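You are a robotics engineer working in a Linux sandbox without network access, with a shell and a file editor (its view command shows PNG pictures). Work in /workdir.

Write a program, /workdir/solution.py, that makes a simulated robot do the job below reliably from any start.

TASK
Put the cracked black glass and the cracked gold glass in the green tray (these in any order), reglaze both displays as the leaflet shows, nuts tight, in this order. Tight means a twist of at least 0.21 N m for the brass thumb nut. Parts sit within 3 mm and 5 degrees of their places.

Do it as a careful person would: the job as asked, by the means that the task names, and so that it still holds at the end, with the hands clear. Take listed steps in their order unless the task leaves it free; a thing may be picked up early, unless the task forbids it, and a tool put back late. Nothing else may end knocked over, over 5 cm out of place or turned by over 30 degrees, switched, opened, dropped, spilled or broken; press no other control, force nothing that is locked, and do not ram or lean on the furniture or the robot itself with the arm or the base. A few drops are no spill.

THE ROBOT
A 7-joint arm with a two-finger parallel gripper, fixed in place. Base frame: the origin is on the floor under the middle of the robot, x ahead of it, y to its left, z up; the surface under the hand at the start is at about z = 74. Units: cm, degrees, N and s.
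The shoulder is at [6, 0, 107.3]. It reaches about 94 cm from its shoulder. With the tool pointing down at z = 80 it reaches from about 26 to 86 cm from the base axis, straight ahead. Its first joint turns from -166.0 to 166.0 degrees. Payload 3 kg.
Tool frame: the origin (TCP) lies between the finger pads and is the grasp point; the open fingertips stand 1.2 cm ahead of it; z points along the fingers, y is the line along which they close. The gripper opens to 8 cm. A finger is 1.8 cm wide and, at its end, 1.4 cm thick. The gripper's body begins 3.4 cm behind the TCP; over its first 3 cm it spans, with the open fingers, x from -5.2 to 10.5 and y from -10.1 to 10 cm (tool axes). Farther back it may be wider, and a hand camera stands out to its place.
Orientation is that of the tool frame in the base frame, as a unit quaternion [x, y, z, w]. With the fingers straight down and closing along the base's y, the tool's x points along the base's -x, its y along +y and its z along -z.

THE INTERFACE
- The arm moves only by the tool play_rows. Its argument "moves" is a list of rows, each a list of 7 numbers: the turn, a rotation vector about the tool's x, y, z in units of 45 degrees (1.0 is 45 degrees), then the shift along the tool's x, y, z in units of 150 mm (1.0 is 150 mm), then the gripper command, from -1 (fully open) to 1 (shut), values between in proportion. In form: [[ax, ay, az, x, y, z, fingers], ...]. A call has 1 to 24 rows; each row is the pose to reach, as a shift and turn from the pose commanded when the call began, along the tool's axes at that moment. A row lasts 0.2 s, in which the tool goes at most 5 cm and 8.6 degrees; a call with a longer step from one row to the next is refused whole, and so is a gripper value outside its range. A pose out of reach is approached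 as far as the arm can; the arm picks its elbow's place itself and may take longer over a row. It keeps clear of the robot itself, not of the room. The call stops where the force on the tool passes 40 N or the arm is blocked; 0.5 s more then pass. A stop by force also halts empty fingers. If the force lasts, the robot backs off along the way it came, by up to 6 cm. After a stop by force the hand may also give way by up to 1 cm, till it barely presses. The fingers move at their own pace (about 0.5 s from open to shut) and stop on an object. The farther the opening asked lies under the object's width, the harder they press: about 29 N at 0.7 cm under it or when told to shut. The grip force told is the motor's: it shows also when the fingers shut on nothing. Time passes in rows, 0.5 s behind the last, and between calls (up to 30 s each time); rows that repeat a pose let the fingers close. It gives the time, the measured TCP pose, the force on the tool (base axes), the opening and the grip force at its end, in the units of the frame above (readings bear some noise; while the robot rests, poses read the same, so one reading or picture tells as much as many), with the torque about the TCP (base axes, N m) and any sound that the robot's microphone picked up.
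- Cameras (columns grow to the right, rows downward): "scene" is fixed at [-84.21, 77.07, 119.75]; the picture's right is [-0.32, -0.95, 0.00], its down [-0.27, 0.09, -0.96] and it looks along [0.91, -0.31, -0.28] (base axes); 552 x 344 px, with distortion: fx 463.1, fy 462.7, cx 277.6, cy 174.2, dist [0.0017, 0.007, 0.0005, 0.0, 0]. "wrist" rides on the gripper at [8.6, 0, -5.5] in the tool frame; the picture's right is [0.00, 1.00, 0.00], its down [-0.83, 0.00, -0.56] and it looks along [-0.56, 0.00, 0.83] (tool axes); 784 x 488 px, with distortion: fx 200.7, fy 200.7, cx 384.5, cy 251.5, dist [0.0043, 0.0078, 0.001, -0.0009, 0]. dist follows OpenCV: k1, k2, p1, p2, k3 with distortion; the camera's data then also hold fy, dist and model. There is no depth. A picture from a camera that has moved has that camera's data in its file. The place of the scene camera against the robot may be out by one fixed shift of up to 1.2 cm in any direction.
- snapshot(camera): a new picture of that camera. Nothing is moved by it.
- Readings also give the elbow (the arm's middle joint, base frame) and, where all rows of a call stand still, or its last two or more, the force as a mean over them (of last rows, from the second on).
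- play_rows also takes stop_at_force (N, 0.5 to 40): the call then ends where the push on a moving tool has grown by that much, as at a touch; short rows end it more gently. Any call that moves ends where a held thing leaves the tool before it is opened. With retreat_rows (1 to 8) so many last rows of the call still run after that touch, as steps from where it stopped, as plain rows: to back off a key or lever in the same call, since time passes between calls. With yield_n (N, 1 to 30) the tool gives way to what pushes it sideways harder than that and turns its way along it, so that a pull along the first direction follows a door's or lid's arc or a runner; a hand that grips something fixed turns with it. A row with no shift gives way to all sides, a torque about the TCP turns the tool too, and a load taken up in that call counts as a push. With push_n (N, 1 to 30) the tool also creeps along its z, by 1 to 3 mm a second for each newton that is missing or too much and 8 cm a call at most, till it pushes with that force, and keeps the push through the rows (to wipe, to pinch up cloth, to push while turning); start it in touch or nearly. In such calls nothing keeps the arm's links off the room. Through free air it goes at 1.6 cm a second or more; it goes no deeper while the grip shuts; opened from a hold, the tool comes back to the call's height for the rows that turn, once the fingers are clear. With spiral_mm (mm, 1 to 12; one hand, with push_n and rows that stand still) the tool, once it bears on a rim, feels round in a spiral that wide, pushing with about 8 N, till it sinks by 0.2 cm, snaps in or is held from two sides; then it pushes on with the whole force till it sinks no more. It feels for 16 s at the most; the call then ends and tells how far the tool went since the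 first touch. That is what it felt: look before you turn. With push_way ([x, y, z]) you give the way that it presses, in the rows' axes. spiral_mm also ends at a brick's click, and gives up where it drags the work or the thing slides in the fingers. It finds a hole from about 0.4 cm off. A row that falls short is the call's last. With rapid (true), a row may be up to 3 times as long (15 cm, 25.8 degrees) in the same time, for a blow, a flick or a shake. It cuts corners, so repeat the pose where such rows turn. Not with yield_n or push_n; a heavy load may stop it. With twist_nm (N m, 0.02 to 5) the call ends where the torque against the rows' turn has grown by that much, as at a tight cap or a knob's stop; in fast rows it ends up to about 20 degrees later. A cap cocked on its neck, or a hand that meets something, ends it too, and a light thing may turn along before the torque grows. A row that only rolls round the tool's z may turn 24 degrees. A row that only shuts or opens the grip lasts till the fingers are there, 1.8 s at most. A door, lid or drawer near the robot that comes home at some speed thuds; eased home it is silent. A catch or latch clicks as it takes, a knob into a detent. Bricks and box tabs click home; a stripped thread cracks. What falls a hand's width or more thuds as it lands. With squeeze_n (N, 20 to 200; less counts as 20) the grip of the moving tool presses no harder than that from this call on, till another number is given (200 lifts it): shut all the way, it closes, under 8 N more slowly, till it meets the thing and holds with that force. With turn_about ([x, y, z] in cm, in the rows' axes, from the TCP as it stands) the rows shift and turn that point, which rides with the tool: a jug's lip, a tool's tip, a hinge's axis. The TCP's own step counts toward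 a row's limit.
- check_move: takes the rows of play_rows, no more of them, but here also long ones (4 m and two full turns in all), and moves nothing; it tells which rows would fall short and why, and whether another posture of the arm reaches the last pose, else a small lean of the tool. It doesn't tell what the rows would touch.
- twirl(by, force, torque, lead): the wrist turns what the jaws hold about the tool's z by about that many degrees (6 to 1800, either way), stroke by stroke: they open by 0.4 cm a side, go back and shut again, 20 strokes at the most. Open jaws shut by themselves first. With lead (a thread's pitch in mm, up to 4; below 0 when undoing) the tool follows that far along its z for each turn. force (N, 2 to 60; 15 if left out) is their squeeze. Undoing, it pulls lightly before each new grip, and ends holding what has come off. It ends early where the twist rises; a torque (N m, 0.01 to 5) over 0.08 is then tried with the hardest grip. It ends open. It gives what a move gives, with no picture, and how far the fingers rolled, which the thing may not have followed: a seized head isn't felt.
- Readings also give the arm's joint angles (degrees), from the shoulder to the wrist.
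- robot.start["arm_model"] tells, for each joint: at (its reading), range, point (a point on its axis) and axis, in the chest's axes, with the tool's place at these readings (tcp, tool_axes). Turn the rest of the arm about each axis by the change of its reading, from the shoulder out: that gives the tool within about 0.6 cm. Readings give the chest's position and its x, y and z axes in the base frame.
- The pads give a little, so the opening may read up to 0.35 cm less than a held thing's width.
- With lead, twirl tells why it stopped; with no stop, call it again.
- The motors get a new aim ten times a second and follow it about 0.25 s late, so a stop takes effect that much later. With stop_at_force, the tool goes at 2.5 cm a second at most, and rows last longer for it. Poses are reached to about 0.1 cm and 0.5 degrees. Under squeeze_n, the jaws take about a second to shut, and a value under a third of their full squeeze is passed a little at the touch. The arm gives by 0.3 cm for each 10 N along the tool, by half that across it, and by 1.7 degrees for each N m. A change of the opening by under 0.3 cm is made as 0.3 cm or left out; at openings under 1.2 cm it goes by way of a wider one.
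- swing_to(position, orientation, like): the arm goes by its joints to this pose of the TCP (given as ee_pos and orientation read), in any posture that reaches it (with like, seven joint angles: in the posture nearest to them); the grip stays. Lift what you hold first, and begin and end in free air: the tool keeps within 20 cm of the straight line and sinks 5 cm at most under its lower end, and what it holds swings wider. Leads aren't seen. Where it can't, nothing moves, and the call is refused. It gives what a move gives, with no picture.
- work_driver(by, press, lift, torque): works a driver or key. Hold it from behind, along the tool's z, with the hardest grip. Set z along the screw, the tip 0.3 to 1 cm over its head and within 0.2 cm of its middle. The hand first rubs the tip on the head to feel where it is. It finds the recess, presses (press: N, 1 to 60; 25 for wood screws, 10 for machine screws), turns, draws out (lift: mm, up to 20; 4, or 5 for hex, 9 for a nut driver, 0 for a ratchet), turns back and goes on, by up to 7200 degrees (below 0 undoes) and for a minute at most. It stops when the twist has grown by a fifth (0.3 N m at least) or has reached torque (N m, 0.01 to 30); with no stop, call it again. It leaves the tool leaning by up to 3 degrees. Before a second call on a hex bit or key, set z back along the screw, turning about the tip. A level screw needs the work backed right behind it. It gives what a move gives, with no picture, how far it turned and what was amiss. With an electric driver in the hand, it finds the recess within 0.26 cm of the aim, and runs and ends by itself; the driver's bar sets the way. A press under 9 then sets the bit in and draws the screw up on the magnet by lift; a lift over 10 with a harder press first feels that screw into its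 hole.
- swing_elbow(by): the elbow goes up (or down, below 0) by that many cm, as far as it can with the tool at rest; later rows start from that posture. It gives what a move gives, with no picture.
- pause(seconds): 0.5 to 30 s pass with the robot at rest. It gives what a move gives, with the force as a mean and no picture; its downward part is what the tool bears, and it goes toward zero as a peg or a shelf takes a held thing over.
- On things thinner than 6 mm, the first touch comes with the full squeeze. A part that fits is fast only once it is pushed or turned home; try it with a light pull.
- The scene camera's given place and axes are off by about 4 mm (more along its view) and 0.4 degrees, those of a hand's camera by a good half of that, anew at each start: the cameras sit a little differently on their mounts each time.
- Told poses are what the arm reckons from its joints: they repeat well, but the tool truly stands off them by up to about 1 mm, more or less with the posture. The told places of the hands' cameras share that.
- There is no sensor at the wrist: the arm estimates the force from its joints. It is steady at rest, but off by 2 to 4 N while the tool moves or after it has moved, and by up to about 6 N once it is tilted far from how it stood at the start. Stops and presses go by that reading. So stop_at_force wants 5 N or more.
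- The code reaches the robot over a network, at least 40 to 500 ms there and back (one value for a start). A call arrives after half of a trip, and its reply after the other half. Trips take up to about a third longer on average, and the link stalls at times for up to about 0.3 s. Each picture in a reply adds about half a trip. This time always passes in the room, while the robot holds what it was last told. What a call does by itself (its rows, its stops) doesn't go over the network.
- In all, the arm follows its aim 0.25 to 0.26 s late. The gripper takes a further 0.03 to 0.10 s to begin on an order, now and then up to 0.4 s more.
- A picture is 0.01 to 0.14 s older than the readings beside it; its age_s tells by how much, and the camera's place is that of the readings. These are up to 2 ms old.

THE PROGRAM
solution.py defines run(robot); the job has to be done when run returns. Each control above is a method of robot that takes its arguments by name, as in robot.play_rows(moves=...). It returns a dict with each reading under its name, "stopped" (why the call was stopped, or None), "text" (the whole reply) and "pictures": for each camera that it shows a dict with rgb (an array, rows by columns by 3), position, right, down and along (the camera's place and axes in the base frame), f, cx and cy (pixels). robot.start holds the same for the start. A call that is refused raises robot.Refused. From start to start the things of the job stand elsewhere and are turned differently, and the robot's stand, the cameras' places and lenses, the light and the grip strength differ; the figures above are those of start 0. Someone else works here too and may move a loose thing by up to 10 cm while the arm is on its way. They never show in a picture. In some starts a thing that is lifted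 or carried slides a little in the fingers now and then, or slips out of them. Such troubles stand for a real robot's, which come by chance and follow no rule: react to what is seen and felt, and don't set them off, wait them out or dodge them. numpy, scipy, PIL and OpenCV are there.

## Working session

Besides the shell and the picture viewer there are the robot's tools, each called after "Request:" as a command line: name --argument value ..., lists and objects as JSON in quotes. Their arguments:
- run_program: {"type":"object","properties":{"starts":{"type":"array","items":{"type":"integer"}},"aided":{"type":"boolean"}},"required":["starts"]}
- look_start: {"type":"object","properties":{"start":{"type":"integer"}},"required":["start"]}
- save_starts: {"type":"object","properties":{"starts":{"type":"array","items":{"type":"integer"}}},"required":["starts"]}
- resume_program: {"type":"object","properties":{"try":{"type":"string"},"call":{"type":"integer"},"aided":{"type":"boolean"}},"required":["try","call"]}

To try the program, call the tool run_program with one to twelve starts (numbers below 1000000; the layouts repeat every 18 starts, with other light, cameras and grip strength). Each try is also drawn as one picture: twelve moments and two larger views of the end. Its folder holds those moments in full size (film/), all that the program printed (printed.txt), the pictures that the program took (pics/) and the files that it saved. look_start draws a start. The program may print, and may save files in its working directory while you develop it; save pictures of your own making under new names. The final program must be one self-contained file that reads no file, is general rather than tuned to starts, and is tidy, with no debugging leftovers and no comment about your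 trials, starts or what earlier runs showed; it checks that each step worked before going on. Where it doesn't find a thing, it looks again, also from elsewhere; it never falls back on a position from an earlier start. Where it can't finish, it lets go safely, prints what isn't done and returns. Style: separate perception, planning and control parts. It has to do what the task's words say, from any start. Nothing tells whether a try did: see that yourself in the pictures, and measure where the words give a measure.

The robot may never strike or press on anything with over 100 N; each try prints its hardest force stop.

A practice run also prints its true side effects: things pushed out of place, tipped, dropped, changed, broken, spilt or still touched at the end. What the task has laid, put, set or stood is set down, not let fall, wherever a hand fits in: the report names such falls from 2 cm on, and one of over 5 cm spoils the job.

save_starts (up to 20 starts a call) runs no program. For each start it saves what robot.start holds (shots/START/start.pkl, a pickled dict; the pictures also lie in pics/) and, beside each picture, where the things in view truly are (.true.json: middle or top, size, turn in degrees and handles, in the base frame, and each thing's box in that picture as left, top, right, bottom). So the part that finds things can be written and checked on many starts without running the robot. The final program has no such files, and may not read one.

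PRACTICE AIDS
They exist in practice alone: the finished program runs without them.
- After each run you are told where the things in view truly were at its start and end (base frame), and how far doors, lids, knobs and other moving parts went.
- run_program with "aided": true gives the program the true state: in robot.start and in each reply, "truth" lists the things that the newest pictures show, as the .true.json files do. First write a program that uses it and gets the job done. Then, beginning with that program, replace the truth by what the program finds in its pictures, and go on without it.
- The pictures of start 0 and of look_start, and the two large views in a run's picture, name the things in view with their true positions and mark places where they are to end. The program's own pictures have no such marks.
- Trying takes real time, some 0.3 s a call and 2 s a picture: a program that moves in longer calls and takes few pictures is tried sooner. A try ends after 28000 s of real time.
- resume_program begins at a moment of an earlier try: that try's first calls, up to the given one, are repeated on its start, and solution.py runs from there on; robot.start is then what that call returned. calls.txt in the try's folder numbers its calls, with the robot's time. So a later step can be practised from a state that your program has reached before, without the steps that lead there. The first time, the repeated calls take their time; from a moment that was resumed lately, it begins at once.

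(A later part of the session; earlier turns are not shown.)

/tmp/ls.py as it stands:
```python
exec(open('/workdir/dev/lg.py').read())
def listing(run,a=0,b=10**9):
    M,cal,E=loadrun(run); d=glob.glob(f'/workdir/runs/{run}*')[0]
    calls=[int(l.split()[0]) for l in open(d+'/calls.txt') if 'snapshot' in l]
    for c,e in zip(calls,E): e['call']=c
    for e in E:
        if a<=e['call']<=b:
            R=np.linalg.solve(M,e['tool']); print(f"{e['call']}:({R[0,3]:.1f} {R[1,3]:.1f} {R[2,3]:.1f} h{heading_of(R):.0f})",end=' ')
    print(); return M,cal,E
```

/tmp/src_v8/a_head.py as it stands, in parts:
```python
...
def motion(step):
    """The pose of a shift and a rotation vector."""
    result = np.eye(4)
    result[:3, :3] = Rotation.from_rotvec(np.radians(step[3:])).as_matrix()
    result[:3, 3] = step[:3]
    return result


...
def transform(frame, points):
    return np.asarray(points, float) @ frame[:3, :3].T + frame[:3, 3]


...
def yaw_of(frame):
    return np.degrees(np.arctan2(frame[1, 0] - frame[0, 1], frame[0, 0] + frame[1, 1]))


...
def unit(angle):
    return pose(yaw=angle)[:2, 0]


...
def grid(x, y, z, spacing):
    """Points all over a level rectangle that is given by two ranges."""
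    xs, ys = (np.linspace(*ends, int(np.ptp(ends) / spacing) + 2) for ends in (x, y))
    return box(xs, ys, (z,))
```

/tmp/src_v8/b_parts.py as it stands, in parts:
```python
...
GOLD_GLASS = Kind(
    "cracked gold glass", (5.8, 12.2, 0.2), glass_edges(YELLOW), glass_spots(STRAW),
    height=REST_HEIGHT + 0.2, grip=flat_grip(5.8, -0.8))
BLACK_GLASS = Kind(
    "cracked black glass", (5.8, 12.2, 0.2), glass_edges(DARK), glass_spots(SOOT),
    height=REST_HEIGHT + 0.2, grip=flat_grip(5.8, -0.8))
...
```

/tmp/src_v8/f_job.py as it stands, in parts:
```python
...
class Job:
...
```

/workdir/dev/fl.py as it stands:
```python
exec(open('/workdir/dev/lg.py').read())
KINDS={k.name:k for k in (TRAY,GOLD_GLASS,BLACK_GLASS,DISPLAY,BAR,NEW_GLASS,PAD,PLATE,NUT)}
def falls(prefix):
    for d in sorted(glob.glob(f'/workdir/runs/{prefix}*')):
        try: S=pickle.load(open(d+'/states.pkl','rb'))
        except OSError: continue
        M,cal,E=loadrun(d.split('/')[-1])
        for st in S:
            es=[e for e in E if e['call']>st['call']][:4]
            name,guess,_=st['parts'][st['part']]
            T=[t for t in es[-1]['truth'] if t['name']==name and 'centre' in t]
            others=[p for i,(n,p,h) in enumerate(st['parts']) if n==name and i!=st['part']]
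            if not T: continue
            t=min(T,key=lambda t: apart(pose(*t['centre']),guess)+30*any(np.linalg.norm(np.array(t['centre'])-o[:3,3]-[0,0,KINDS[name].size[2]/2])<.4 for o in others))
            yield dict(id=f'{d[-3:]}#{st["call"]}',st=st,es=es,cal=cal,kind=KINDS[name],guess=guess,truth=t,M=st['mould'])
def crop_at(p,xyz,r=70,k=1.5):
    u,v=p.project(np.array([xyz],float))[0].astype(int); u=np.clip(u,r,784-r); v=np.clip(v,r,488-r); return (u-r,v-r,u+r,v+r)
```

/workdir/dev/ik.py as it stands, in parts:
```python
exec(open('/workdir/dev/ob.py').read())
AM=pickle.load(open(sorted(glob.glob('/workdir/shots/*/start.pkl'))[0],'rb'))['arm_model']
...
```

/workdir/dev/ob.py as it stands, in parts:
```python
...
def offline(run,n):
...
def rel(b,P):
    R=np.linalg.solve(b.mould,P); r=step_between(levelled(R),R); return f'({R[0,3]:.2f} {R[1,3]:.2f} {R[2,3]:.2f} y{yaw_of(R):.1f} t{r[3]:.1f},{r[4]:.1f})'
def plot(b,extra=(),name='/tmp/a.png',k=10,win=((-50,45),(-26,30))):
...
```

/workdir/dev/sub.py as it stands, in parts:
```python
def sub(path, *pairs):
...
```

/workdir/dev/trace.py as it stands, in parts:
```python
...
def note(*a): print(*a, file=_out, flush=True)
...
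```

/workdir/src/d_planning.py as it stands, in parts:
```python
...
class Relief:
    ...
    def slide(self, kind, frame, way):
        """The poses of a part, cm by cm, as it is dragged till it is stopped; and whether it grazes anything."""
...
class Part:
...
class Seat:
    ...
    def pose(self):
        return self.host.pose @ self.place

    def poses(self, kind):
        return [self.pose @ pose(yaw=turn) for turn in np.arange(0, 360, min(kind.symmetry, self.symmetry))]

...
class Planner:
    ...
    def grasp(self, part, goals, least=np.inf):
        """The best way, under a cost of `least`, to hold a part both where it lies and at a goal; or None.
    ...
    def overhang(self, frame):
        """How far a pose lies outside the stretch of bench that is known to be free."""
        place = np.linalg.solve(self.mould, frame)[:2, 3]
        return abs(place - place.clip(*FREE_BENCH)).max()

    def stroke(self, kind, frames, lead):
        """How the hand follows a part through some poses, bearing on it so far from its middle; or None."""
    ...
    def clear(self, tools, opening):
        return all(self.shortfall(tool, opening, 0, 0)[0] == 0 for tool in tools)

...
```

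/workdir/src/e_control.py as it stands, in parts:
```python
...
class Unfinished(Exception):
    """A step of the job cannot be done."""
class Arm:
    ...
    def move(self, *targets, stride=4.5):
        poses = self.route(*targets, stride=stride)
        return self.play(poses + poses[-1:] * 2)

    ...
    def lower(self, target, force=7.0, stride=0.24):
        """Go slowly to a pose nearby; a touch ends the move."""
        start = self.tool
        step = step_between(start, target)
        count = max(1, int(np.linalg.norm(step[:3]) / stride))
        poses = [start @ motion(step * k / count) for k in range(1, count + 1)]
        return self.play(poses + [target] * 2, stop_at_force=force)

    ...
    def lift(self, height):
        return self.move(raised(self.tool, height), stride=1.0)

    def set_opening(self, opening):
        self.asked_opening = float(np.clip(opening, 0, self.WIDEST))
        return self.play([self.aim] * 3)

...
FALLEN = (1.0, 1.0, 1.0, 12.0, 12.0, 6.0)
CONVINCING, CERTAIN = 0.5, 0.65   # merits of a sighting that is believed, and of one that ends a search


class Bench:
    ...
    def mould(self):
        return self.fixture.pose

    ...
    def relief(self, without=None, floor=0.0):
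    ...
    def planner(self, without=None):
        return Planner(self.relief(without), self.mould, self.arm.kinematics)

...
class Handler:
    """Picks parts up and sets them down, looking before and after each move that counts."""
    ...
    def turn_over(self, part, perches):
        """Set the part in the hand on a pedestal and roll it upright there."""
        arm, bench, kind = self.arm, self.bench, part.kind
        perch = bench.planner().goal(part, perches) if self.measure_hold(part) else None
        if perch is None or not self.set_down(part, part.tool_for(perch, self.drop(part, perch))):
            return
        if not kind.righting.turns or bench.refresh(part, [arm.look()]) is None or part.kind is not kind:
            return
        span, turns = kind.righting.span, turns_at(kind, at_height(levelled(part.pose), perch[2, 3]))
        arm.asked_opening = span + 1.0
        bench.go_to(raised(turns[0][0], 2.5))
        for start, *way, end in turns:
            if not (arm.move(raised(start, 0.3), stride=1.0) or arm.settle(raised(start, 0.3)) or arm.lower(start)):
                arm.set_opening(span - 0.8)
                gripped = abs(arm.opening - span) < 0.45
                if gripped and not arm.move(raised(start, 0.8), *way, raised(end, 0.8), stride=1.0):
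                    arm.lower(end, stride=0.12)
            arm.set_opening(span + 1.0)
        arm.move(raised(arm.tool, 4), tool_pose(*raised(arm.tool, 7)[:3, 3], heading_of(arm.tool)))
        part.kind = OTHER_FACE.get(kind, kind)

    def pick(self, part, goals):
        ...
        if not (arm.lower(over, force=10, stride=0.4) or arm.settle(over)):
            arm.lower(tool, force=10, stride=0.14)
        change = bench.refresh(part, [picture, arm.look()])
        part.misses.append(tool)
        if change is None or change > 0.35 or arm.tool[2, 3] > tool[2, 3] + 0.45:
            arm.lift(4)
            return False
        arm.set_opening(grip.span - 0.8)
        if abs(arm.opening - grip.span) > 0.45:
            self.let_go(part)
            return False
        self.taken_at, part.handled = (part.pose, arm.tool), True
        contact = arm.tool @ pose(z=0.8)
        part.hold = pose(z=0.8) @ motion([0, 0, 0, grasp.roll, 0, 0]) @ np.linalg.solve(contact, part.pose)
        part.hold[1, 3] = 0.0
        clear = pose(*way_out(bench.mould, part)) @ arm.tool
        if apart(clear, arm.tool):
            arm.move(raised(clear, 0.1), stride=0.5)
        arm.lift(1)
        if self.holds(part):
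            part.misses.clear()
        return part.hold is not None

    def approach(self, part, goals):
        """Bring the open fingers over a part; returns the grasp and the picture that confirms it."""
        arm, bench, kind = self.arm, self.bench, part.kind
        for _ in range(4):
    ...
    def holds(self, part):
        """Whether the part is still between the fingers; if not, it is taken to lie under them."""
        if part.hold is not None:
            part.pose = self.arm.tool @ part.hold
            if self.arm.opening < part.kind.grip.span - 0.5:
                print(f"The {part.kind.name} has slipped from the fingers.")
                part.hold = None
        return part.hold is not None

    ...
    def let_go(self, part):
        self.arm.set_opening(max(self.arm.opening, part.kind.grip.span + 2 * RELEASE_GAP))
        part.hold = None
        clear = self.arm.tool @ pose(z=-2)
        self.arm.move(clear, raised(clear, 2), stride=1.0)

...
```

```bash
cd /workdir && sed -n 100,256p src/b_parts.py | cut -c1-160
```

```text
    symmetry: float = 360.0       # the turn after which it looks the same
    height: float = 0.0           # of its underside over the bench, as supplied
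    count: int = 1
    grip: Grip = None
    faces: list = None
    tumbles: tuple = ((14, 0), (0, 22), (0, 45))  # tilts about its x and y, either way, that a fall leads to
    drawing: np.ndarray = field(default_factory=pose)     # the frame of its edges and spots
    righting: Righting = None     # for one that lies the wrong way up

    def __post_init__(self):
        width, length, thickness = self.size
        self.flat = thickness < 1
        self.faces = self.faces or face(0, 0, thickness, width / 2, length / 2)
        self.ranges = (-width / 2, width / 2), (-length / 2, length / 2)
        self.corners = box(*self.ranges, (0, thickness))
        self.underside = grid(*self.ranges, 0, 0.3)

    def displacement(self, first, second):
        """How far its corners lie apart at two poses, seen from above."""
        return np.hypot(*(transform(first, self.corners) - transform(second, self.corners))[:, :2].T).max()

    def rise(self, first, second):
        """How much higher each of its corners lies at the second of two poses."""
        return (transform(second, self.corners) - transform(first, self.corners))[:, 2]


BENCH_HEIGHT = 74.0               # roughly; it is measured on the mould
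BASE_HEIGHT, REST_HEIGHT = 2.0, 2.5
BED_X, BAR_Y, STUD_X = 4.2, 6.4, 9.8
PIN_TOP, DOWEL_TOP, STUD_TOP = 0.82, 1.15, 3.65
TALLEST_PART = 3.5
NUT_WHEEL = 1.08                  # the height of a nut's twelve-sided wheel, which has a boss under it


def glass_edges(tone):
    return np.vstack([rectangle((-2.9, 2.9), (-6.1, 6.1), 0.2, tone, 0.2, 0.6),
                      chain([(2.55, 4.5), (2.55, -4.47), (-2.55, -4.47), (-2.55, 4.5)], 0.2, tone)])


def glass_spots(frame_paint):
    return np.vstack([spots((-2.1, -1.6, 1.6, 2.1), (-5.6, 5.5), 0.2, frame_paint),
                      spots((-1.2, 1.2), (-3, 0, 2), 0.2, GREY)])


def flat_grip(span, tips):
    return Grip(span, tips, (90, -90), (2.0, -2.0, 2.8, -2.8, 0.0, 3.7, -3.7, 4.6, -4.6, 5.5, -5.5), (0, 8, -8))


def cartwheel(kind):
    """Held at one end, a flat part is stood on the other and drawn down, so that it swivels in the fingers."""
    width, length, _ = kind.size
    lever, hold = length - 1.3, length / 2 - 1.3
    standing = [(*((foot, 0) + lever * unit(angle)), lean)
                for foot, angle, lean in ((1.4, 105, -77), (0.8, 122, -57), (0, 140, -22), (-0.9, 158, 10))]
    pads = [(hold, 0, 28), (hold, lever + 1, 28), (standing[0][0], lever + 1, standing[0][2]), *standing,
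            (-hold - 3, 6, 0), (-hold, 4, 0), (-hold, 0, 0)]
    tips = [(*((x, z + 0.1) - 0.75 * unit(90 - lean)), lean) for x, z, lean in pads]
    return Righting(pose(yaw=90), width, (tips,), (45, 115))


ROLLS = (0, 4, -4, 8, -8, 12, -12)
REST_PITCH = 9.2                  # of the two pedestals of a double rest
REST_LINK = face(0, 0, 0.2 - REST_HEIGHT, REST_PITCH / 2, 5)
DISPLAY_UNDER_GLASS = pose(0, -1.6, -0.2)
LABELS = np.vstack([rectangle((-8.5, 8.5), (-8.9, -7.7), 0, YELLOW), rectangle((-8.5, 8.5), (7.7, 8.9), 0, WHITE)])

EMPTY_MOULD = Kind(
    "bonding mould", (23, 18, 0.5),
    np.vstack([LABELS, *(rectangle((x - 2.2, x + 2.2), (-5, 5), 0.5, BLUE, 0.5, 0.3) for x in (-BED_X, BED_X))]),
    spots((-BED_X, BED_X), (-3, 0, 3), 0.5, AZURE))
MOULD = Kind(
    "bonding mould", (23, 18, 0.5),
    np.vstack([LABELS, *(chain(list(side * np.array([(8.5, -8.93), (11.41, -8.93), (11.41, 8.93), (8.5, 8.93)])),
                               0, BLUE, trim=0.3) for side in (1, -1))]),
    np.vstack([spots((-10.5, 10.5), (-8, 8), 0, GREY), spots((-7.8, 7.8), (-8.3,), 0, AMBER)]), height=BASE_HEIGHT,
    faces=(face(0, 0, 0, 11.5, 9) + mirrored_faces(BED_X, 0, 0.5, 2.2, 5)
           + mirrored_faces(STUD_X, 0, STUD_TOP, 0.4, 0.4) + mirrored_faces(7.8, 6.8, DOWEL_TOP, 0.3, 0.3)
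           + [each for x, y in ((-3, 4.2), (3, 4.2), (-1.9, 5.9), (1.9, 5.9))
              for each in mirrored_faces(BED_X + x, y, PIN_TOP, 0.2, 0.2)]))
LEAFLET = Kind(
    "leaflet", (42.7, 15, 26), line((-21.3, 0), (21.3, 0), 0.3, WHITE),
    np.vstack([spots(np.linspace(-20, 20, 9), (z * 0.58,), z, CHALK) for z in (1.5, 4, 7)]),
    count=2, faces=[(motion([0, 7.3, 13, 60, 0, 0]), (21.4, 15))])
PEDESTAL = Kind(
    "top of a pedestal", (3.6, 9, 0), rectangle((-1.8, 1.8), (-4.5, 4.5), 0, WHITE, trim=0.3),
    spots((-1, 1), (-3, 0, 3), 0, GREY), symmetry=180,
    faces=face(0, 0, 0, 1.8, 4.5) + face(0, 0, 0.2 - REST_HEIGHT, 2.6, 5.1))
TRAY = Kind(
    "green tray", (16, 15, 2.5), rectangle((-8, 8), (-7.5, 7.5), 2.4, GREEN, 2.0, 1.2),
    spots((-6, 0, 6), (-6, 6), 1.5, GRASS), symmetry=180,
    faces=face(0, 0, 0.4, 8, 7.5) + mirrored_faces(7.85, 0, 2.5, 0.15, 7.5) + mirrored_faces(0, 7.35, 2.5, 8, 0.15))
GOLD_GLASS = Kind(
    "cracked gold glass", (5.8, 12.2, 0.2), glass_edges(YELLOW), glass_spots(STRAW),
    height=REST_HEIGHT + 0.2, grip=flat_grip(5.8, -0.8))
BLACK_GLASS = Kind(
    "cracked black glass", (5.8, 12.2, 0.2), glass_edges(DARK), glass_spots(SOOT),
    height=REST_HEIGHT + 0.2, grip=flat_grip(5.8, -0.8))
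DISPLAY = Kind(
    "bare display", (5.4, 11.2, 0.2),
    np.vstack([chain([(2.7, -4.45), (2.7, 5.6), (-2.7, 5.6), (-2.7, -4.45)], 0.2, DARK, 0.2),
               chain([(1.2, -5.6), (2.7, -5.6), (2.7, -4.45), (-2.7, -4.45), (-2.7, -5.6), (-1.2, -5.6)],
                     0.2, YELLOW),
               rectangle((-1.08, 1.08), (-5.15, -4.7), 0.2, BLUE, trim=0.15)]),
    np.vstack([spots((-2.2, -1.6, 1.6, 2.2), (-5.05,), 0.2, AMBER), spots((-1.5, 1.5), (-3, 4), 0.2, GREY)]),
    height=REST_HEIGHT, count=2, grip=flat_grip(5.4, -0.75), faces=face(0, 0, 0.2, 2.5, 5.6))
BAR = Kind(
    "black guide bar", (17, 2.4, 1.45),
    outline([(-8.5, -1.2), (8.5, -1.2), (8.5, 1.2), (7.2, 1.2), (7.2, 0.2), (1.2, 0.2), (1.2, 1.2),
             (-1.2, 1.2), (-1.2, 0.2), (-7.2, 0.2), (-7.2, 1.2), (-8.5, 1.2)], 1.45, DARK, 1.45),
    np.vstack([spots(np.linspace(-7, 7, 5), (-0.5,), 1.0, SOOT), spots((-7.8, 0, 7.8), (0.6,), 1.0, SOOT),
               spots((-4.2, 4.2), (-2.8, 2.2), 0.7, NOT_SOOT), spots((-10.2, 10.2), (0,), 0.7, NOT_SOOT)]),
    count=2, grip=Grip(2.4, 0.25, (0, 180), rolls=ROLLS), tumbles=((0, 8), (35, 0)))
NEW_GLASS = Kind(
    "new white glass", (5.8, 12.2, 0.2),
    np.vstack([glass_edges(WHITE), rectangle((-1.2, 1.2), (5.2, 5.55), 0.2, DARK, trim=0.15)]),
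    glass_spots(CHALK), height=REST_HEIGHT, count=2, grip=flat_grip(5.8, -0.75))
PAD = Kind(
    "orange press pad", (5.6, 11.8, 0.4), rectangle((-2.8, 2.8), (-5.9, 5.9), 0.4, RED, 0.4, 0.6),
    spots((-2, 2), (-5, 0, 5), 0.4, CORAL),
    symmetry=180, height=REST_HEIGHT, count=2, grip=flat_grip(5.6, -0.5))
PLATE = Kind(
    "clear press plate", (22, 13.2, 3.5),
    np.vstack([rectangle((-11, 11), (-6.6, 6.6), 0.8, TINTED), circle(0, 0, 1.38, 3.4, DARK, 1.6, 32)]),
    ring(0.7, 3.0, SOOT), symmetry=180,
    grip=Grip(2.8, 1.5, (90, -90, 60, -60, 120, -120), play=(0.1, 0.008, 0.3, 1, 2, 4)),
    faces=face(0, 0, 0.8, 11, 6.6) + face(0, 0, 3.5, 1.4, 1.4))
NUT = Kind(
    "brass thumb nut", (3, 3, 1.5),
    np.vstack([dodecagon(1.49, 1.5, GOLD, NUT_WHEEL), circle(0, 0, 0.42, 1.5, DARK, count=12)]),
    np.vstack([ring(0.95, 1.4, AMBER), ring(2.9, 0.8, NOT_AMBER)]),
    symmetry=30, count=2, grip=Grip(2.9, 0.25, range(0, 360, 15), rolls=ROLLS, play=(0.008, 0.008, 0.3, 1, 2, 4)))

# The postures in which a fall may leave a part. Those of a bar share its x axis.
FLIPPED_DISPLAY = replace(
    DISPLAY, righting=cartwheel(DISPLAY),
    edges=np.vstack([chain([(1.2, -5.6), (2.7, -5.6), (2.7, 5.6), (-2.7, 5.6), (-2.7, -5.6), (-1.2, -5.6)],
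                           0.2, SHINY, 0.2), rectangle((-1.2, 1.2), (-6.05, -5.6), 0.2, YELLOW, trim=0.15)]),
    spots=np.vstack([spots((-0.8, -0.5, -0.2, 0.2, 0.5, 0.8), (-5.83,), 0.2, ORANGE),
                     spots((-2.2, -1.9, -1.6, 1.6, 1.9, 2.2), (-5.05,), 0.2, GREY), spots((0,), (3,), 0.2, GREY)]))
FLIPPED_GLASS = replace(NEW_GLASS, righting=cartwheel(NEW_GLASS))
KEY_MARKS = box((-1.55, 0, 1.55), (-5.27,), (0.2,))       # all that tells the front of a new glass from its back
FLIPPED_NUT = replace(
    NUT, edges=np.vstack([dodecagon(1.49, NUT_WHEEL, GOLD, NUT_WHEEL), circle(0, 0, 0.42, 1.5, DARK, count=12)]),
    spots=np.vstack([ring(1.0, 1.0, AMBER), ring(2.9, 0.5, NOT_AMBER)]),
    righting=Righting(pose(), 2.9, (((0, 0.54, -25), (0, 1.45, 62)), ((0, 1.45, -25), (0, 0.96, 62)))))
FLIPPED_BAR = replace(
    BAR, drawing=pose(yaw=180),
    righting=Righting(pose(yaw=-90), 2.4, (((-1.2, 0.5, -22), (-1.0, 2.45, 50)), ((-0.1, 1.9, -22), (0.3, 1.5, 45)))))
TEETH_UP = replace(
    BAR, size=(17, 1.45, 2.4), faces=None, grip=Grip(1.45, 0.8, (0, 180), rolls=ROLLS), tumbles=((0, 8),),
    drawing=motion([0, 0.725, 1.2, 90, 0, 0]), righting=Righting(pose(yaw=-90), 2.4, FLIPPED_BAR.righting.turns[1:]))
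TEETH_DOWN = replace(
    TEETH_UP, grip=replace(TEETH_UP.grip, tips=1.5), drawing=motion([0, -0.725, 1.2, -90, 0, 0]),
    righting=Righting(pose(-1.2, yaw=90) @ motion([0, 0, 0, 38, 0, 0]) @ pose(0, 0.725)))
POSTURES = {NUT.name: (NUT, FLIPPED_NUT), BAR.name: (BAR, TEETH_UP, TEETH_DOWN)}
OTHER_FACE = {DISPLAY: FLIPPED_DISPLAY, FLIPPED_DISPLAY: DISPLAY}
END_FOR_END = {BAR: FLIPPED_BAR, FLIPPED_BAR: BAR, TEETH_UP: TEETH_UP, TEETH_DOWN: TEETH_DOWN}    # these look alike
```

```bash
cd /workdir && cat > /tmp/v.py <<'EOF'
exec(open('/tmp/ls.py').read())
M,cal,E=listing('090_start804',45,85)
EOF
python3 /tmp/v.py; sed -n 52,75p runs/090_start804/calls.txt | tr '\n' ';'; cat runs/09[123]_start804/o.txt | cut -c1-150
```

```text
46:(-24.9 8.0 3.0 h62) 47:(-24.9 8.0 3.0 h62) 49:(-25.0 8.1 1.3 h62) 54:(-25.0 8.0 -0.2 h62) 57:(-24.9 8.0 3.8 h62) 59:(-31.0 -7.6 5.3 h89) 63:(-31.1 -7.6 1.0 h89) 67:(-27.6 8.3 12.9 h90) 69:(-19.6 8.3 12.9 h90) 71:(-4.0 1.1 12.9 h90) 73:(4.0 1.1 12.9 h90) 75:(-35.0 -6.7 13.0 h90) 77:(-26.9 -6.7 12.9 h90) 79:(-26.8 -6.8 13.0 h150) 81:(-26.7 -6.9 13.0 h90) 83:(-26.7 -6.9 12.9 h30) 85:(-27.6 8.3 13.0 h90) 
52 93.6 s play_rows;53 95.8 s play_rows;54 95.9 s snapshot;55 97.4 s play_rows;56 99.2 s play_rows;57 99.3 s snapshot;58 102.1 s play_rows;59 102.2 s snapshot;60 104.7 s play_rows;61 106.3 s play_rows;62 109.4 s play_rows;63 109.5 s snapshot;64 111.0 s play_rows;65 112.3 s play_rows;66 115.2 s play_rows;67 115.3 s snapshot;68 117.0 s play_rows;69 117.1 s snapshot;70 119.8 s play_rows;71 119.9 s snapshot;72 121.6 s play_rows;73 121.7 s snapshot;74 125.5 s play_rows;75 125.6 s snapshot;start [15.38 60.84 77.05] 7.17 0.0 [-0.2, -0.7, 2.5] 109.5 None taken
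shut [15.39 60.85 77.06] 5.71 28.4 [0.0, -0.5, 2.6] 111.2 None f: [110.0, -280.0] chest position: [-0.02, -0.01, 107.3] chest axes: [[1.0, 0.0, 0.0], 
lift [15.38 60.82 78.07] 5.71 28.9 [0.2, -1.1, 0.7] 112.5 None f: [110.0, -280.0] chest position: [-0.02, -0.01, 107.3] chest axes: [[1.0, 0.0, 0.0], 
lift [15.41 60.76 80.09] 5.0 0.1 [1.1, 0.0, 1.3] 114.0 stopped in row 4: the held thing left the tool; the commanded pose is now the measured one , 1.
start [15.38 60.83 78.02] 5.71 28.9 [-0.2, -0.7, -0.4] 112.2 None f: [110.0, -280.0] chest position: [-0.02, -0.01, 107.3] chest axes: [[1.0, 0.0, 0.0
lift [15.39 60.83 80.08] 5.71 0.0 [0.7, -0.1, -0.3] 114.0 None f: [110.0, -280.0] chest position: [-0.02, -0.01, 107.3] chest axes: [[1.0, 0.0, 0.0], 
start [28.95 69.66 89.16] 5.71 28.9 [0.0, -2.2, 1.5] 115.0 None f: [100.0, -260.0] chest position: [-0.02, -0.01, 107.3] chest axes: [[1.0, 0.0, 0.0],
lift [28.93 69.68 91.21] 5.71 0.0 [-0.3, -1.0, -0.3] 116.8 None 260.0] chest position: [-0.02, -0.01, 107.3] chest axes: [[1.0, 0.0, 0.0], [0.0, 1.0, 
```

```bash
cd /workdir && cat > /tmp/e.py <<'EOF'
exec(open('/workdir/dev/sub.py').read())
sub('src/e_control.py',
 ('''        if self.holds(part):
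            part.misses.clear()
        return part.hold is not None
''','''        if self.holds(part):
            part.misses.clear()
        elif arm.opening > arm.asked_opening + 0.15:      # the fingers have shut on what lay under it
            arm.lower(clear)
            self.let_go(part)
        return part.hold is not None
'''),
 ('if self.arm.opening < part.kind.grip.span - 0.5:','if self.arm.opening < part.kind.grip.span - GRIP_TOLERANCE:'),
 ('if abs(arm.opening - grip.span) > 0.45:','if abs(arm.opening - grip.span) > GRIP_TOLERANCE:'),
 ('gripped = abs(arm.opening - span) < 0.45','gripped = abs(arm.opening - span) < GRIP_TOLERANCE'),
 ('''CONVINCING, CERTAIN = 0.5, 0.65   # merits of a sighting that is believed, and of one that ends a search
''','''CONVINCING, CERTAIN = 0.5, 0.65   # merits of a sighting that is believed, and of one that ends a search
GRIP_TOLERANCE = 0.42             # of the opening that shows a part to be between the fingers
'''))
EOF
python3 /tmp/e.py
cat > dev/stage.py <<'EOF'


# ---- dev: knocks a cracked glass and its display sideways off their pedestal, to practise the recovery ----
_rng5 = np.random.default_rng(); _CHOSEN = (GOLD_GLASS, BLACK_GLASS)[int(_rng5.integers(2))]; STAGE_CHANCE = 1.0
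_tr5 = Handler.transfer
def transfer(s, part, seat):
    if part.kind is _CHOSEN and _rng5.random() < STAGE_CHANCE:
        arm = s.arm; grasp, _ = s.approach(part, seat.poses(part.kind))
        if grasp:
            tool = part.pose @ grasp.tool; arm.lower(tool, force=10, stride=0.3); arm.set_opening(5.0); arm.lift(0.68)
            shift = part.pose[:2, :2] @ [_rng5.choice([-1, 1]) * _rng5.uniform(2.2, 3.8), _rng5.uniform(-.7, .7)]
            arm.move(pose(*shift) @ arm.tool, stride=1.0); part.pose = pose(*shift) @ part.pose; part.handled = True
            arm.set_opening(7.4); arm.lift(3); note(f'  LET FALL #{_S["robot"].n} staged {shift @ s.bench.mould[:2, :2]}')
    return _tr5(s, part, seat)
Handler.transfer = transfer
EOF
cat > /tmp/few.py <<'EOF'

DROP_CHANCE = 0.0
def _enough(s): raise Unfinished('enough')
Job.set_bars = _enough
EOF
./build.sh dev/trace.py dev/drop.py dev/stage.py /tmp/few.py
```

```text
2096 solution.py
```

Request:
run_program --starts '[804,1801,1803,1806,1809,1811]' --aided true

```text
start 804: the program ran to its end; ended at 498 s after 261 calls; force stops 0; side effects: none; picture: runs/095_start804/film.png
truly, at the start (base frame, cm): cracked black glass middle [15.4, 60.8, 76.8], turned -46.0 degrees; scrap top [31.1, 66.0, 74.4], turned -72.0 degrees; cracked gold glass middle [21.8, 54.2, 76.8], turned -46.0 degrees; bare display middle [14.2, 59.7, 76.6], turned -46.0 degrees; new white glass middle [55.6, 22.1, 76.6], turned -38.0 degrees; orange press pad middle [8.5, 68.9, 76.7], turned -59.0 degrees; black guide bar middle [55.2, 58.1, 74.7], turned -61.0 degrees; bare display middle [20.6, 53.1, 76.6], turned -46.0 degrees; new white glass middle [62.8, 16.4, 76.6], turned -38.0 degrees; orange press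 pad middle [21.2, 81.4, 76.7], turned -44.0 degrees; black guide bar middle [28.9, 37.3, 74.7], turned 139.0 degrees; clear press plate middle [70.5, 35.2, 75.7], turned -57.0 degrees; brass thumb nut middle [46.2, 23.5, 74.7], turned 52.0 degrees; brass thumb nut middle [36.4, 20.8, 74.7], turned -86.0 degrees; display rest middle [17.4, 56.4, 75.2], turned -46.0 degrees; press pad rest middle [8.5, 68.9, 75.2], turned -59.0 degrees
truly, at the end (base frame, cm): cracked black glass middle [31.5, 64.6, 74.7], turned -73.0 degrees; scrap top [31.1, 66.0, 74.4], turned -72.0 degrees; cracked gold glass middle [30.7, 67.6, 74.5], turned -72.0 degrees; bare display middle [39.8, 47.3, 76.7], turned -45.0 degrees; new white glass middle [55.6, 22.1, 76.6], turned -38.0 degrees; orange press pad middle [8.2, 69.2, 76.7], turned -57.0 degrees; black guide bar middle [55.2, 58.1, 74.7], turned -61.0 degrees; bare display middle [45.6, 41.3, 76.7], turned -45.0 degrees; new white glass middle [62.8, 16.4, 76.6], turned -38.0 degrees; orange press pad middle [21.2, 81.4, 76.7], turned -44.0 degrees; black guide bar middle [28.9, 37.3, 74.7], turned 139.0 degrees; clear press plate middle [70.5, 35.2, 75.7], turned -57.0 degrees; brass thumb nut middle [46.2, 23.5, 74.7], turned 52.0 degrees; brass thumb nut middle [36.4, 20.8, 74.7], turned -86.0 degrees; bonding mould middle [42.7, 44.3, 76.8], turned -45.0 degrees; green tray middle [31.1, 66.0, 75.2], turned -72.0 degrees
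Stopped: enough. Not done: set the guide bars on their dowels; lay the new glasses; lay the press pads; set the press plate over the studs; put the nuts on the studs; run the nuts down; tighten the nuts.

start 1801: the program ran to its end; ended at 434 s after 231 calls; force stops 0; side effects: none; picture: runs/095_start1801/film.png
truly, at the start (base frame, cm): cracked black glass middle [9.9, 62.6, 76.8], turned -45.0 degrees; scrap top [28.7, 66.5, 74.4], turned -133.0 degrees; cracked gold glass middle [16.4, 56.1, 76.8], turned -45.0 degrees; bare display middle [8.8, 61.4, 76.6], turned -45.0 degrees; new white glass middle [47.6, 29.9, 76.6], turned -46.0 degrees; orange press pad middle [0.5, 68.1, 76.7], turned -51.0 degrees; black guide bar middle [52.3, 57.9, 74.7], turned 118.0 degrees; bare display middle [15.3, 55.0, 76.6], turned -45.0 degrees; new white glass middle [53.9, 23.3, 76.6], turned -46.0 degrees; orange press pad middle [19.1, 83.8, 76.7], turned -35.0 degrees; black guide bar middle [25.6, 36.9, 74.7], turned 133.0 degrees; clear press plate middle [67.1, 36.1, 75.7], turned -25.0 degrees; brass thumb nut middle [51.0, 9.9, 74.7], turned 57.0 degrees; brass thumb nut middle [57.2, 12.9, 74.7], turned 116.0 degrees; bonding mould middle [39.2, 47.8, 76.8], turned -45.0 degrees; display rest middle [12.0, 58.2, 75.2], turned -45.0 degrees
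truly, at the end (base frame, cm): cracked black glass middle [27.7, 65.4, 74.7], turned 47.0 degrees; scrap top [28.7, 66.5, 74.4], turned -133.0 degrees; cracked gold glass middle [29.7, 67.7, 74.5], turned 47.0 degrees; bare display middle [36.2, 50.8, 76.7], turned -45.0 degrees; new white glass middle [47.6, 29.9, 76.6], turned -46.0 degrees; orange press pad middle [0.5, 68.1, 76.7], turned -51.0 degrees; black guide bar middle [52.3, 57.9, 74.7], turned 118.0 degrees; bare display middle [42.1, 44.8, 76.7], turned -45.0 degrees; new white glass middle [53.9, 23.3, 76.6], turned -46.0 degrees; orange press pad middle [19.1, 83.8, 76.7], turned -35.0 degrees; black guide bar middle [25.6, 36.9, 74.7], turned 133.0 degrees; clear press plate middle [67.1, 36.1, 75.7], turned -25.0 degrees; brass thumb nut middle [51.0, 9.9, 74.7], turned 57.0 degrees; brass thumb nut middle [57.2, 12.9, 74.7], turned 116.0 degrees; bonding mould middle [39.2, 47.8, 76.8], turned -45.0 degrees; green tray middle [28.7, 66.5, 75.2], turned -133.0 degrees
Stopped: enough. Not done: set the guide bars on their dowels; lay the new glasses; lay the press pads; set the press plate over the studs; put the nuts on the studs; run the nuts down; tighten the nuts.

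start 1803: the program ran to its end; ended at 326 s after 185 calls; force stops 0; side effects: none; picture: runs/095_start1803/film.png
truly, at the start (base frame, cm): cracked black glass middle [38.9, 36.4, 76.8], turned -86.0 degrees; scrap top [66.1, 29.1, 74.4], turned -93.0 degrees; cracked gold glass middle [39.6, 27.2, 76.8], turned -86.0 degrees; bare display middle [37.3, 36.2, 76.6], turned -86.0 degrees; new white glass middle [44.0, -15.2, 76.6], turned -85.0 degrees; orange press pad middle [40.3, 46.1, 76.7], turned -108.0 degrees; black guide bar middle [67.6, 5.7, 74.7], turned -108.0 degrees; bare display middle [38.0, 27.1, 76.6], turned -86.0 degrees; new white glass middle [44.7, -24.4, 76.6], turned -85.0 degrees; orange press pad middle [68.0, 47.1, 76.7], turned -101.0 degrees; black guide bar middle [36.2, 6.2, 74.7], turned 108.0 degrees; clear press plate middle [63.8, -22.3, 75.7], turned 112.0 degrees; brass thumb nut middle [33.0, -27.8, 74.7], turned 129.0 degrees; brass thumb nut middle [32.5, -17.7, 74.7], turned 82.0 degrees; display rest middle [37.6, 31.7, 75.2], turned -86.0 degrees; bonding mould middle [51.5, 6.1, 76.8], turned -90.0 degrees
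truly, at the end (base frame, cm): cracked black glass middle [66.0, 27.6, 74.7], turned -93.0 degrees; scrap top [66.1, 29.1, 74.4], turned -93.0 degrees; cracked gold glass middle [66.3, 30.6, 74.5], turned -92.0 degrees; bare display middle [51.5, 10.3, 76.7], turned -90.0 degrees; new white glass middle [44.0, -15.2, 76.6], turned -85.0 degrees; orange press pad middle [40.3, 46.2, 76.7], turned -107.0 degrees; black guide bar middle [67.6, 5.7, 74.7], turned -108.0 degrees; bare display middle [51.5, 1.9, 76.7], turned -90.0 degrees; new white glass middle [44.7, -24.4, 76.6], turned -85.0 degrees; orange press pad middle [68.0, 47.1, 76.7], turned -101.0 degrees; black guide bar middle [36.2, 6.2, 74.7], turned 108.0 degrees; clear press plate middle [63.8, -22.3, 75.7], turned 112.0 degrees; brass thumb nut middle [33.0, -27.8, 74.7], turned 129.0 degrees; brass thumb nut middle [32.5, -17.7, 74.7], turned 82.0 degrees; bonding mould middle [51.5, 6.1, 76.8], turned -90.0 degrees; green tray middle [66.1, 29.1, 75.2], turned -93.0 degrees
Stopped: enough. Not done: set the guide bars on their dowels; lay the new glasses; lay the press pads; set the press plate over the studs; put the nuts on the studs; run the nuts down; tighten the nuts.

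start 1806: the program ran to its end; ended at 323 s after 179 calls; force stops 0; side effects: none; picture: runs/095_start1806/film.png
truly, at the start (base frame, cm): cracked black glass middle [11.0, 55.9, 76.8], turned -50.0 degrees; scrap top [26.5, 68.5, 74.4], turned -127.0 degrees; cracked gold glass middle [17.0, 48.9, 76.8], turned -50.0 degrees; bare display middle [9.8, 54.8, 76.6], turned -50.0 degrees; new white glass middle [44.2, 21.3, 76.6], turned -49.0 degrees; orange press pad middle [3.0, 65.0, 76.7], turned -17.0 degrees; black guide bar middle [50.0, 52.4, 74.7], turned 154.0 degrees; bare display middle [15.7, 47.8, 76.6], turned -50.0 degrees; new white glass middle [50.3, 14.4, 76.6], turned -49.0 degrees; orange press pad middle [16.8, 83.3, 76.7], turned -32.0 degrees; black guide bar middle [23.6, 33.6, 74.7], turned 138.0 degrees; clear press plate middle [59.4, 31.7, 75.7], turned -45.0 degrees; brass thumb nut middle [56.3, 11.1, 74.7], turned -49.0 degrees; brass thumb nut middle [73.4, 49.0, 74.7], turned 163.0 degrees; press pad rest middle [3.0, 65.0, 75.2], turned -17.0 degrees; display rest middle [12.8, 51.3, 75.2], turned -50.0 degrees
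truly, at the end (base frame, cm): cracked black glass middle [25.6, 67.3, 74.7], turned 53.0 degrees; scrap top [26.5, 68.5, 74.4], turned -127.0 degrees; cracked gold glass middle [27.4, 69.7, 74.5], turned 53.0 degrees; bare display middle [32.7, 47.3, 76.7], turned -45.0 degrees; new white glass middle [44.2, 21.3, 76.6], turned -49.0 degrees; orange press pad middle [2.9, 65.3, 76.7], turned -17.0 degrees; black guide bar middle [50.0, 52.4, 74.7], turned 154.0 degrees; bare display middle [38.6, 41.3, 76.7], turned -45.0 degrees; new white glass middle [50.3, 14.4, 76.6], turned -49.0 degrees; orange press pad middle [16.8, 83.3, 76.7], turned -32.0 degrees; black guide bar middle [23.6, 33.6, 74.7], turned 138.0 degrees; clear press plate middle [59.4, 31.7, 75.7], turned -45.0 degrees; brass thumb nut middle [56.3, 11.1, 74.7], turned -49.0 degrees; brass thumb nut middle [73.4, 49.0, 74.7], turned 163.0 degrees; bonding mould middle [35.6, 44.3, 76.8], turned -45.0 degrees; display rest middle [12.9, 51.1, 75.2], turned -50.0 degrees
Stopped: enough. Not done: set the guide bars on their dowels; lay the new glasses; lay the press pads; set the press plate over the studs; put the nuts on the studs; run the nuts down; tighten the nuts.

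start 1809: the program ran to its end; ended at 463 s after 207 calls; force stops 0; side effects: none; picture: runs/095_start1809/film.png
truly, at the start (base frame, cm): cracked black glass middle [40.0, 39.3, 76.8], turned -76.0 degrees; scrap top [64.1, 35.3, 74.4], turned -113.0 degrees; cracked gold glass middle [42.1, 30.3, 76.8], turned -76.0 degrees; bare display middle [38.4, 38.9, 76.6], turned -76.0 degrees; new white glass middle [42.2, -9.6, 76.6], turned -88.0 degrees; orange press pad middle [43.7, 50.8, 76.7], turned -105.0 degrees; black guide bar middle [67.2, 11.9, 74.7], turned -116.0 degrees; bare display middle [40.6, 29.9, 76.6], turned -76.0 degrees; new white glass middle [42.5, -18.8, 76.6], turned -88.0 degrees; orange press pad middle [61.7, 53.7, 76.7], turned -79.0 degrees; black guide bar middle [34.3, 12.1, 74.7], turned -88.0 degrees; clear press plate middle [59.2, -18.1, 75.7], turned 96.0 degrees; brass thumb nut middle [41.2, -27.7, 74.7], turned 131.0 degrees; brass thumb nut middle [32.2, -14.3, 74.7], turned 80.0 degrees; bonding mould middle [51.5, 11.1, 76.8], turned -90.0 degrees; new glass rest middle [42.4, -14.2, 75.2], turned -88.0 degrees
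truly, at the end (base frame, cm): cracked black glass middle [40.0, 39.3, 76.8], turned -76.0 degrees; scrap top [64.1, 35.3, 74.4], turned -113.0 degrees; cracked gold glass middle [43.5, 25.8, 74.5], turned -76.0 degrees; bare display middle [38.4, 38.9, 76.6], turned -76.0 degrees; new white glass middle [42.2, -9.6, 76.6], turned -88.0 degrees; orange press pad middle [43.7, 50.8, 76.7], turned -105.0 degrees; black guide bar middle [67.2, 11.9, 74.7], turned -116.0 degrees; bare display middle [40.6, 25.1, 74.3], turned -76.0 degrees; new white glass middle [42.5, -18.8, 76.6], turned -88.0 degrees; orange press pad middle [61.7, 53.7, 76.7], turned -79.0 degrees; black guide bar middle [34.3, 12.1, 74.7], turned -88.0 degrees; clear press plate middle [59.2, -18.1, 75.7], turned 96.0 degrees; brass thumb nut middle [41.2, -27.7, 74.7], turned 131.0 degrees; brass thumb nut middle [32.2, -14.3, 74.7], turned 80.0 degrees; display rest middle [39.5, 34.4, 75.2], turned -76.0 degrees; bonding mould middle [51.5, 11.1, 76.8], turned -90.0 degrees
Stopped: too many finds. Not done: put the cracked glasses in the tray; lay the displays on their beds; set the guide bars on their dowels; lay the new glasses; lay the press pads; set the press plate over the studs; put the nuts on the studs; run the nuts down; tighten the nuts.

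start 1811: the program ran to its end; ended at 277 s after 158 calls; force stops 0; side effects: none; picture: runs/095_start1811/film.png
truly, at the start (base frame, cm): cracked black glass middle [27.0, 65.1, 76.8], turned -41.0 degrees; scrap top [42.2, 74.5, 74.4], turned -47.0 degrees; cracked gold glass middle [33.9, 59.2, 76.8], turned -41.0 degrees; bare display middle [25.9, 63.9, 76.6], turned -41.0 degrees; new white glass middle [52.1, 27.7, 76.6], turned -46.0 degrees; orange press pad middle [9.2, 66.7, 76.7], turned -79.0 degrees; black guide bar middle [57.4, 61.0, 74.7], turned -54.0 degrees; bare display middle [32.9, 57.9, 76.6], turned -41.0 degrees; new white glass middle [58.5, 21.2, 76.6], turned -46.0 degrees; orange press pad middle [24.9, 79.1, 76.7], turned -56.0 degrees; black guide bar middle [37.0, 34.5, 74.7], turned 137.0 degrees; clear press plate middle [75.4, 33.4, 75.7], turned -96.0 degrees; brass thumb nut middle [59.4, 11.2, 74.7], turned -82.0 degrees; brass thumb nut middle [66.2, 19.1, 74.7], turned 50.0 degrees; new glass rest middle [55.3, 24.4, 75.2], turned -46.0 degrees; bonding mould middle [46.2, 47.8, 76.8], turned -45.0 degrees
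truly, at the end (base frame, cm): cracked black glass middle [43.3, 73.4, 74.7], turned 133.0 degrees; scrap top [42.2, 74.5, 74.4], turned -47.0 degrees; cracked gold glass middle [41.3, 75.6, 74.5], turned 133.0 degrees; bare display middle [43.3, 50.8, 76.7], turned -45.0 degrees; new white glass middle [52.1, 27.7, 76.6], turned -46.0 degrees; orange press pad middle [9.2, 66.7, 76.7], turned -79.0 degrees; black guide bar middle [57.4, 61.0, 74.7], turned -54.0 degrees; bare display middle [49.2, 44.8, 76.7], turned -45.0 degrees; new white glass middle [58.5, 21.2, 76.6], turned -46.0 degrees; orange press pad middle [24.9, 79.1, 76.7], turned -56.0 degrees; black guide bar middle [37.0, 34.5, 74.7], turned 137.0 degrees; clear press plate middle [75.4, 33.4, 75.7], turned -96.0 degrees; brass thumb nut middle [59.4, 11.2, 74.7], turned -82.0 degrees; brass thumb nut middle [66.2, 19.1, 74.7], turned 50.0 degrees; bonding mould middle [46.2, 47.8, 76.8], turned -45.0 degrees; display rest middle [29.7, 60.5, 75.2], turned -42.0 degrees
Stopped: enough. Not done: set the guide bars on their dowels; lay the new glasses; lay the press pads; set the press plate over the studs; put the nuts on the studs; run the nuts down; tighten the nuts.
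```

```bash
cd /workdir; for s in 804 1801 1803 1806 1811; do echo == $s; grep -E "staged|found|SHOVE|grasp NONE|drag plan|STOP" runs/095_start$s/trace.txt | cut -c1-135 | head -14; done; echo; grep -vE "locate|same|put_back" runs/095_start1809/trace.txt | cut -c1-150 | sed -n 4,45p
```

```text
== 804
  LET FALL #62 staged [-2.67  0.55]
  grasp NONE
   found (-35.85 -7.41 -0.51 y-6.2 t0.8,-29.6) m0.73 BLACK_GLASS TRUTH (-35.91 -7.38 -0.41 y-7.0) tilt 29
  drag plan False cpu 28
  SHOVE #84 (-35.02 0.55 0.31 y173.8 t-0.0,-0.0) by [-0.7  -6.46]
   found (-36.77 -11.52 -1.51 y-5.8 t2.6,-2.9) m0.73 BLACK_GLASS TRUTH (-36.83 -11.56 -1.51 y-5.0) tilt 3
  grasp NONE
   found (-36.80 -11.47 -1.52 y174.3 t-2.5,3.1) m0.75 BLACK_GLASS TRUTH (-36.83 -11.56 -1.51 y-5.0) tilt 3
   found (-36.79 -11.46 -1.51 y174.1 t-2.9,3.3) m0.76 BLACK_GLASS TRUTH (-36.83 -11.56 -1.51 y-5.0) tilt 3
  grasp NONE
   found (-36.65 -10.43 -1.85 y-6.3 t-0.2,-2.5) m0.87 DISPLAY TRUTH (-36.69 -10.42 -1.71 y-6.0) tilt 3
== 1801
  LET FALL #41 staged [3.01 0.3 ]
  grasp NONE
   found (-17.19 -9.90 -1.58 y0.4 t0.4,2.8) m0.95 GOLD_GLASS TRUTH (-17.21 -9.90 -1.51 y1.0) tilt 3
  grasp NONE
   found (-17.10 -11.94 -1.87 y-1.4 t-0.4,3.8) m0.87 DISPLAY TRUTH (-17.07 -12.02 -1.71 y-1.0) tilt 3
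  #130 STOP play<lower<_lower: in row 12: the force on the tool changed by as much as was ask F=[-1.3, 1.7, -1.3] w=5.88
   found (-17.09 -11.95 -1.90 y-1.4 t-0.4,3.7) m0.88 DISPLAY TRUTH (-17.07 -12.02 -1.71 y-1.0) tilt 3
  drag plan True cpu 58
  SHOVE #149 (-17.08 -11.95 -0.50 y-165.0 t0.0,-0.0) by [ 2.15 -5.6 ]
  #155 STOP play<lower<_lower: in row 18: the force on the tool changed by as much as was ask F=[0.7, 1.2, 1.6] w=1.98
   found (-15.04 -17.30 -2.04 y-1.3 t-0.5,1.4) m0.96 DISPLAY TRUTH (-15.02 -17.32 -1.91 y-1.0) tilt 0
  #189 STOP play<lower<_lower: in row 10: the force on the tool changed by as much as was ask F=[0.2, 0.7, -1.8] w=6.78
== 1803
  LET FALL #41 staged [-3.15  0.07]
  grasp NONE
   found (-32.34 -13.02 0.69 y6.3 t0.4,-0.2) m0.83 BLACK_GLASS TRUTH (-32.38 -13.02 0.79 y6.1) tilt 0
  grasp NONE
   found (-23.92 -13.69 0.45 y8.6 t0.2,1.7) m0.94 DISPLAY TRUTH (-23.88 -13.71 0.59 y9.1) tilt 0
  grasp NONE
   found (-32.41 -14.70 0.45 y6.7 t-0.1,-0.4) m0.93 DISPLAY TRUTH (-32.38 -14.72 0.59 y7.1) tilt 0
== 1806
  LET FALL #65 staged [-3.27  0.56]
  grasp NONE
   found (-30.09 -8.58 -1.65 y-4.4 t0.7,-2.7) m0.70 BLACK_GLASS TRUTH (-30.11 -8.59 -1.51 y-4.0) tilt 3
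  grasp NONE
   found (-30.32 -10.77 -1.81 y-4.5 t-0.4,-3.2) m0.93 DISPLAY TRUTH (-30.32 -10.78 -1.71 y-4.0) tilt 3
== 1811
  LET FALL #41 staged [3.68 0.34]
  grasp NONE
   found (-14.84 -2.69 0.46 y-17.1 t0.0,0.0) m0.88 DISPLAY TRUTH (-14.82 -2.67 0.50 y-16.9) tilt 0

  #29 take_stock   (-0.02 25.29 -2.00 y-2.8 t0.0,-0.0) m0.00 moved 0.21/1.7
  #29 take_stock   (-85.00 25.84 -2.00 y-0.1 t0.0,-0.0) m0.00 moved 0.16/1.4
stock tray glass glass pad pad glass display bar bar nut nut plate glass display leaflets (-0.02 25.29 -2.00 y-2.8 t0.0,-0.0) (-85.00 25.84 -2.00 y-0.
  #35 refresh      (-19.24 -9.40 0.71 y13.7 t0.0,-0.0) m0.75 moved 0.04/0.1 err[0.02 0.02]
  grasp h90 [ 0.   0.  -0.8] lean 0 open 7.2
  LET FALL #41 staged [2.49 0.54]
cracked gold glass at (-16.75 -8.85 0.71 y13.7 t0.0,-0.0) t=75.0 #41 q3=19.8
  #43 refresh      (-16.65 -8.95 0.71 y12.6 t0.7,-0.2) m0.06 moved 0.14/1.2 err[-0.93  1.93]
  grasp NONE
  LOOK_FOR cracked gold glass #51
   found (-14.76 -7.98 -1.65 y13.6 t0.4,3.2) m1.00 GOLD_GLASS TRUTH (-14.72 -8.02 -1.55 y14.0) tilt 3
   taken as GOLD_GLASS (-14.76 -7.98 -1.65 y13.6 t0.4,3.2)
  drag plan None cpu 28
  grasp NONE
  LOOK_FOR cracked gold glass #69
   found (-14.73 -7.95 -1.65 y13.6 t0.2,3.3) m1.00 GOLD_GLASS TRUTH (-14.72 -8.02 -1.55 y14.0) tilt 3
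   taken as GOLD_GLASS (-14.73 -7.95 -1.65 y13.6 t0.2,3.3)
  drag plan None cpu 45
  grasp NONE
  LOOK_FOR cracked gold glass #87
   found (-14.76 -7.94 -1.63 y13.7 t0.3,2.5) m0.99 GOLD_GLASS TRUTH (-14.72 -8.02 -1.55 y14.0) tilt 3
   taken as GOLD_GLASS (-14.76 -7.94 -1.63 y13.7 t0.3,2.5)
  drag plan None cpu 62
  grasp NONE
  LOOK_FOR cracked gold glass #105
   found (-14.76 -7.97 -1.65 y13.6 t0.3,3.0) m0.99 GOLD_GLASS TRUTH (-14.72 -8.02 -1.55 y14.0) tilt 3
   taken as GOLD_GLASS (-14.76 -7.97 -1.65 y13.6 t0.3,3.0)
  drag plan None cpu 80
  grasp NONE
  LOOK_FOR cracked gold glass #123
   found (-14.78 -7.98 -1.61 y13.6 t0.2,2.9) m1.00 GOLD_GLASS TRUTH (-14.72 -8.02 -1.55 y14.0) tilt 3
   taken as GOLD_GLASS (-14.78 -7.98 -1.61 y13.6 t0.2,2.9)
  drag plan None cpu 98
  grasp NONE
  LOOK_FOR cracked gold glass #141
   found (-14.77 -7.98 -1.61 y13.6 t0.1,3.0) m1.00 GOLD_GLASS TRUTH (-14.72 -8.02 -1.55 y14.0) tilt 3
   taken as GOLD_GLASS (-14.77 -7.98 -1.61 y13.6 t0.1,3.0)
  drag plan None cpu 115
  grasp NONE
  LOOK_FOR cracked gold glass #159
   found (-14.76 -7.99 -1.63 y13.6 t0.3,3.3) m0.98 GOLD_GLASS TRUTH (-14.72 -8.02 -1.55 y14.0) tilt 3
   taken as GOLD_GLASS (-14.76 -7.99 -1.63 y13.6 t0.3,3.3)
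```

```bash
cd /workdir && cat > /tmp/v.py <<'EOF'
exec(open('/workdir/dev/ob.py').read())
b,part,seat=offline('095_start1809',0)
part.pose=b.mould@pose(-14.76,-7.98,-1.65,13.6)@motion([0,0,0,.4,3.2,0])
pl=b.planner(part); goals=seat.poses(part.kind)
print([rel(b,t) for t in b.pedestals])
for a in range(0,360,45):
    way=unit(yaw_of(part.pose)+a); fr=list(pl.relief.slide(part.kind,part.pose,way))
    print(a,len(fr))
    for f,g in fr:
        G=pl.grasp(Part(part.kind,f),goals); print('   ',rel(b,f),g,G and round(G.cost,1),round(pl.overhang(f),1), [bool(pl.stroke(part.kind,[part.pose]+[x for x,_ in fr[:fr.index((f,g))+1]] if 0 else [part.pose,f],l*way)) for l in (0,3.5)])
plot(b,[(transform(part.pose,grid(*part.kind.ranges,0,1)),(255,255,255))])
EOF
python3 /tmp/v.py
```

```text
['(29.88 -8.96 0.50 y2.5 t0.0,0.0)', '(20.70 -9.36 0.50 y2.6 t0.0,0.0)', '(-39.72 -7.77 0.50 y165.4 t0.0,-0.0)', '(-42.66 10.17 0.50 y10.9 t0.0,0.0)', '(-18.84 -10.92 0.50 y13.8 t0.0,0.0)', '(-27.80 -13.08 0.50 y13.8 t0.0,0.0)']
0 0
45 0
90 6
    (-15.00 -7.01 -2.00 y13.6 t0.0,0.0) True None 0.0 [True, True]
    (-15.23 -6.04 -2.00 y13.6 t-0.0,0.0) True None 0.0 [True, True]
    (-15.47 -5.06 -2.00 y13.6 t0.0,0.0) True None 0.0 [True, False]
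    (-15.70 -4.09 -2.00 y13.6 t-0.0,0.0) True None 0.0 [False, False]
    (-15.94 -3.12 -2.00 y13.6 t-0.0,0.0) True 37.0 0.0 [False, False]
    (-16.17 -2.15 -2.00 y13.6 t-0.0,0.0) True 32.8 0.0 [False, False]
135 0
180 0
225 0
270 0
315 0
```

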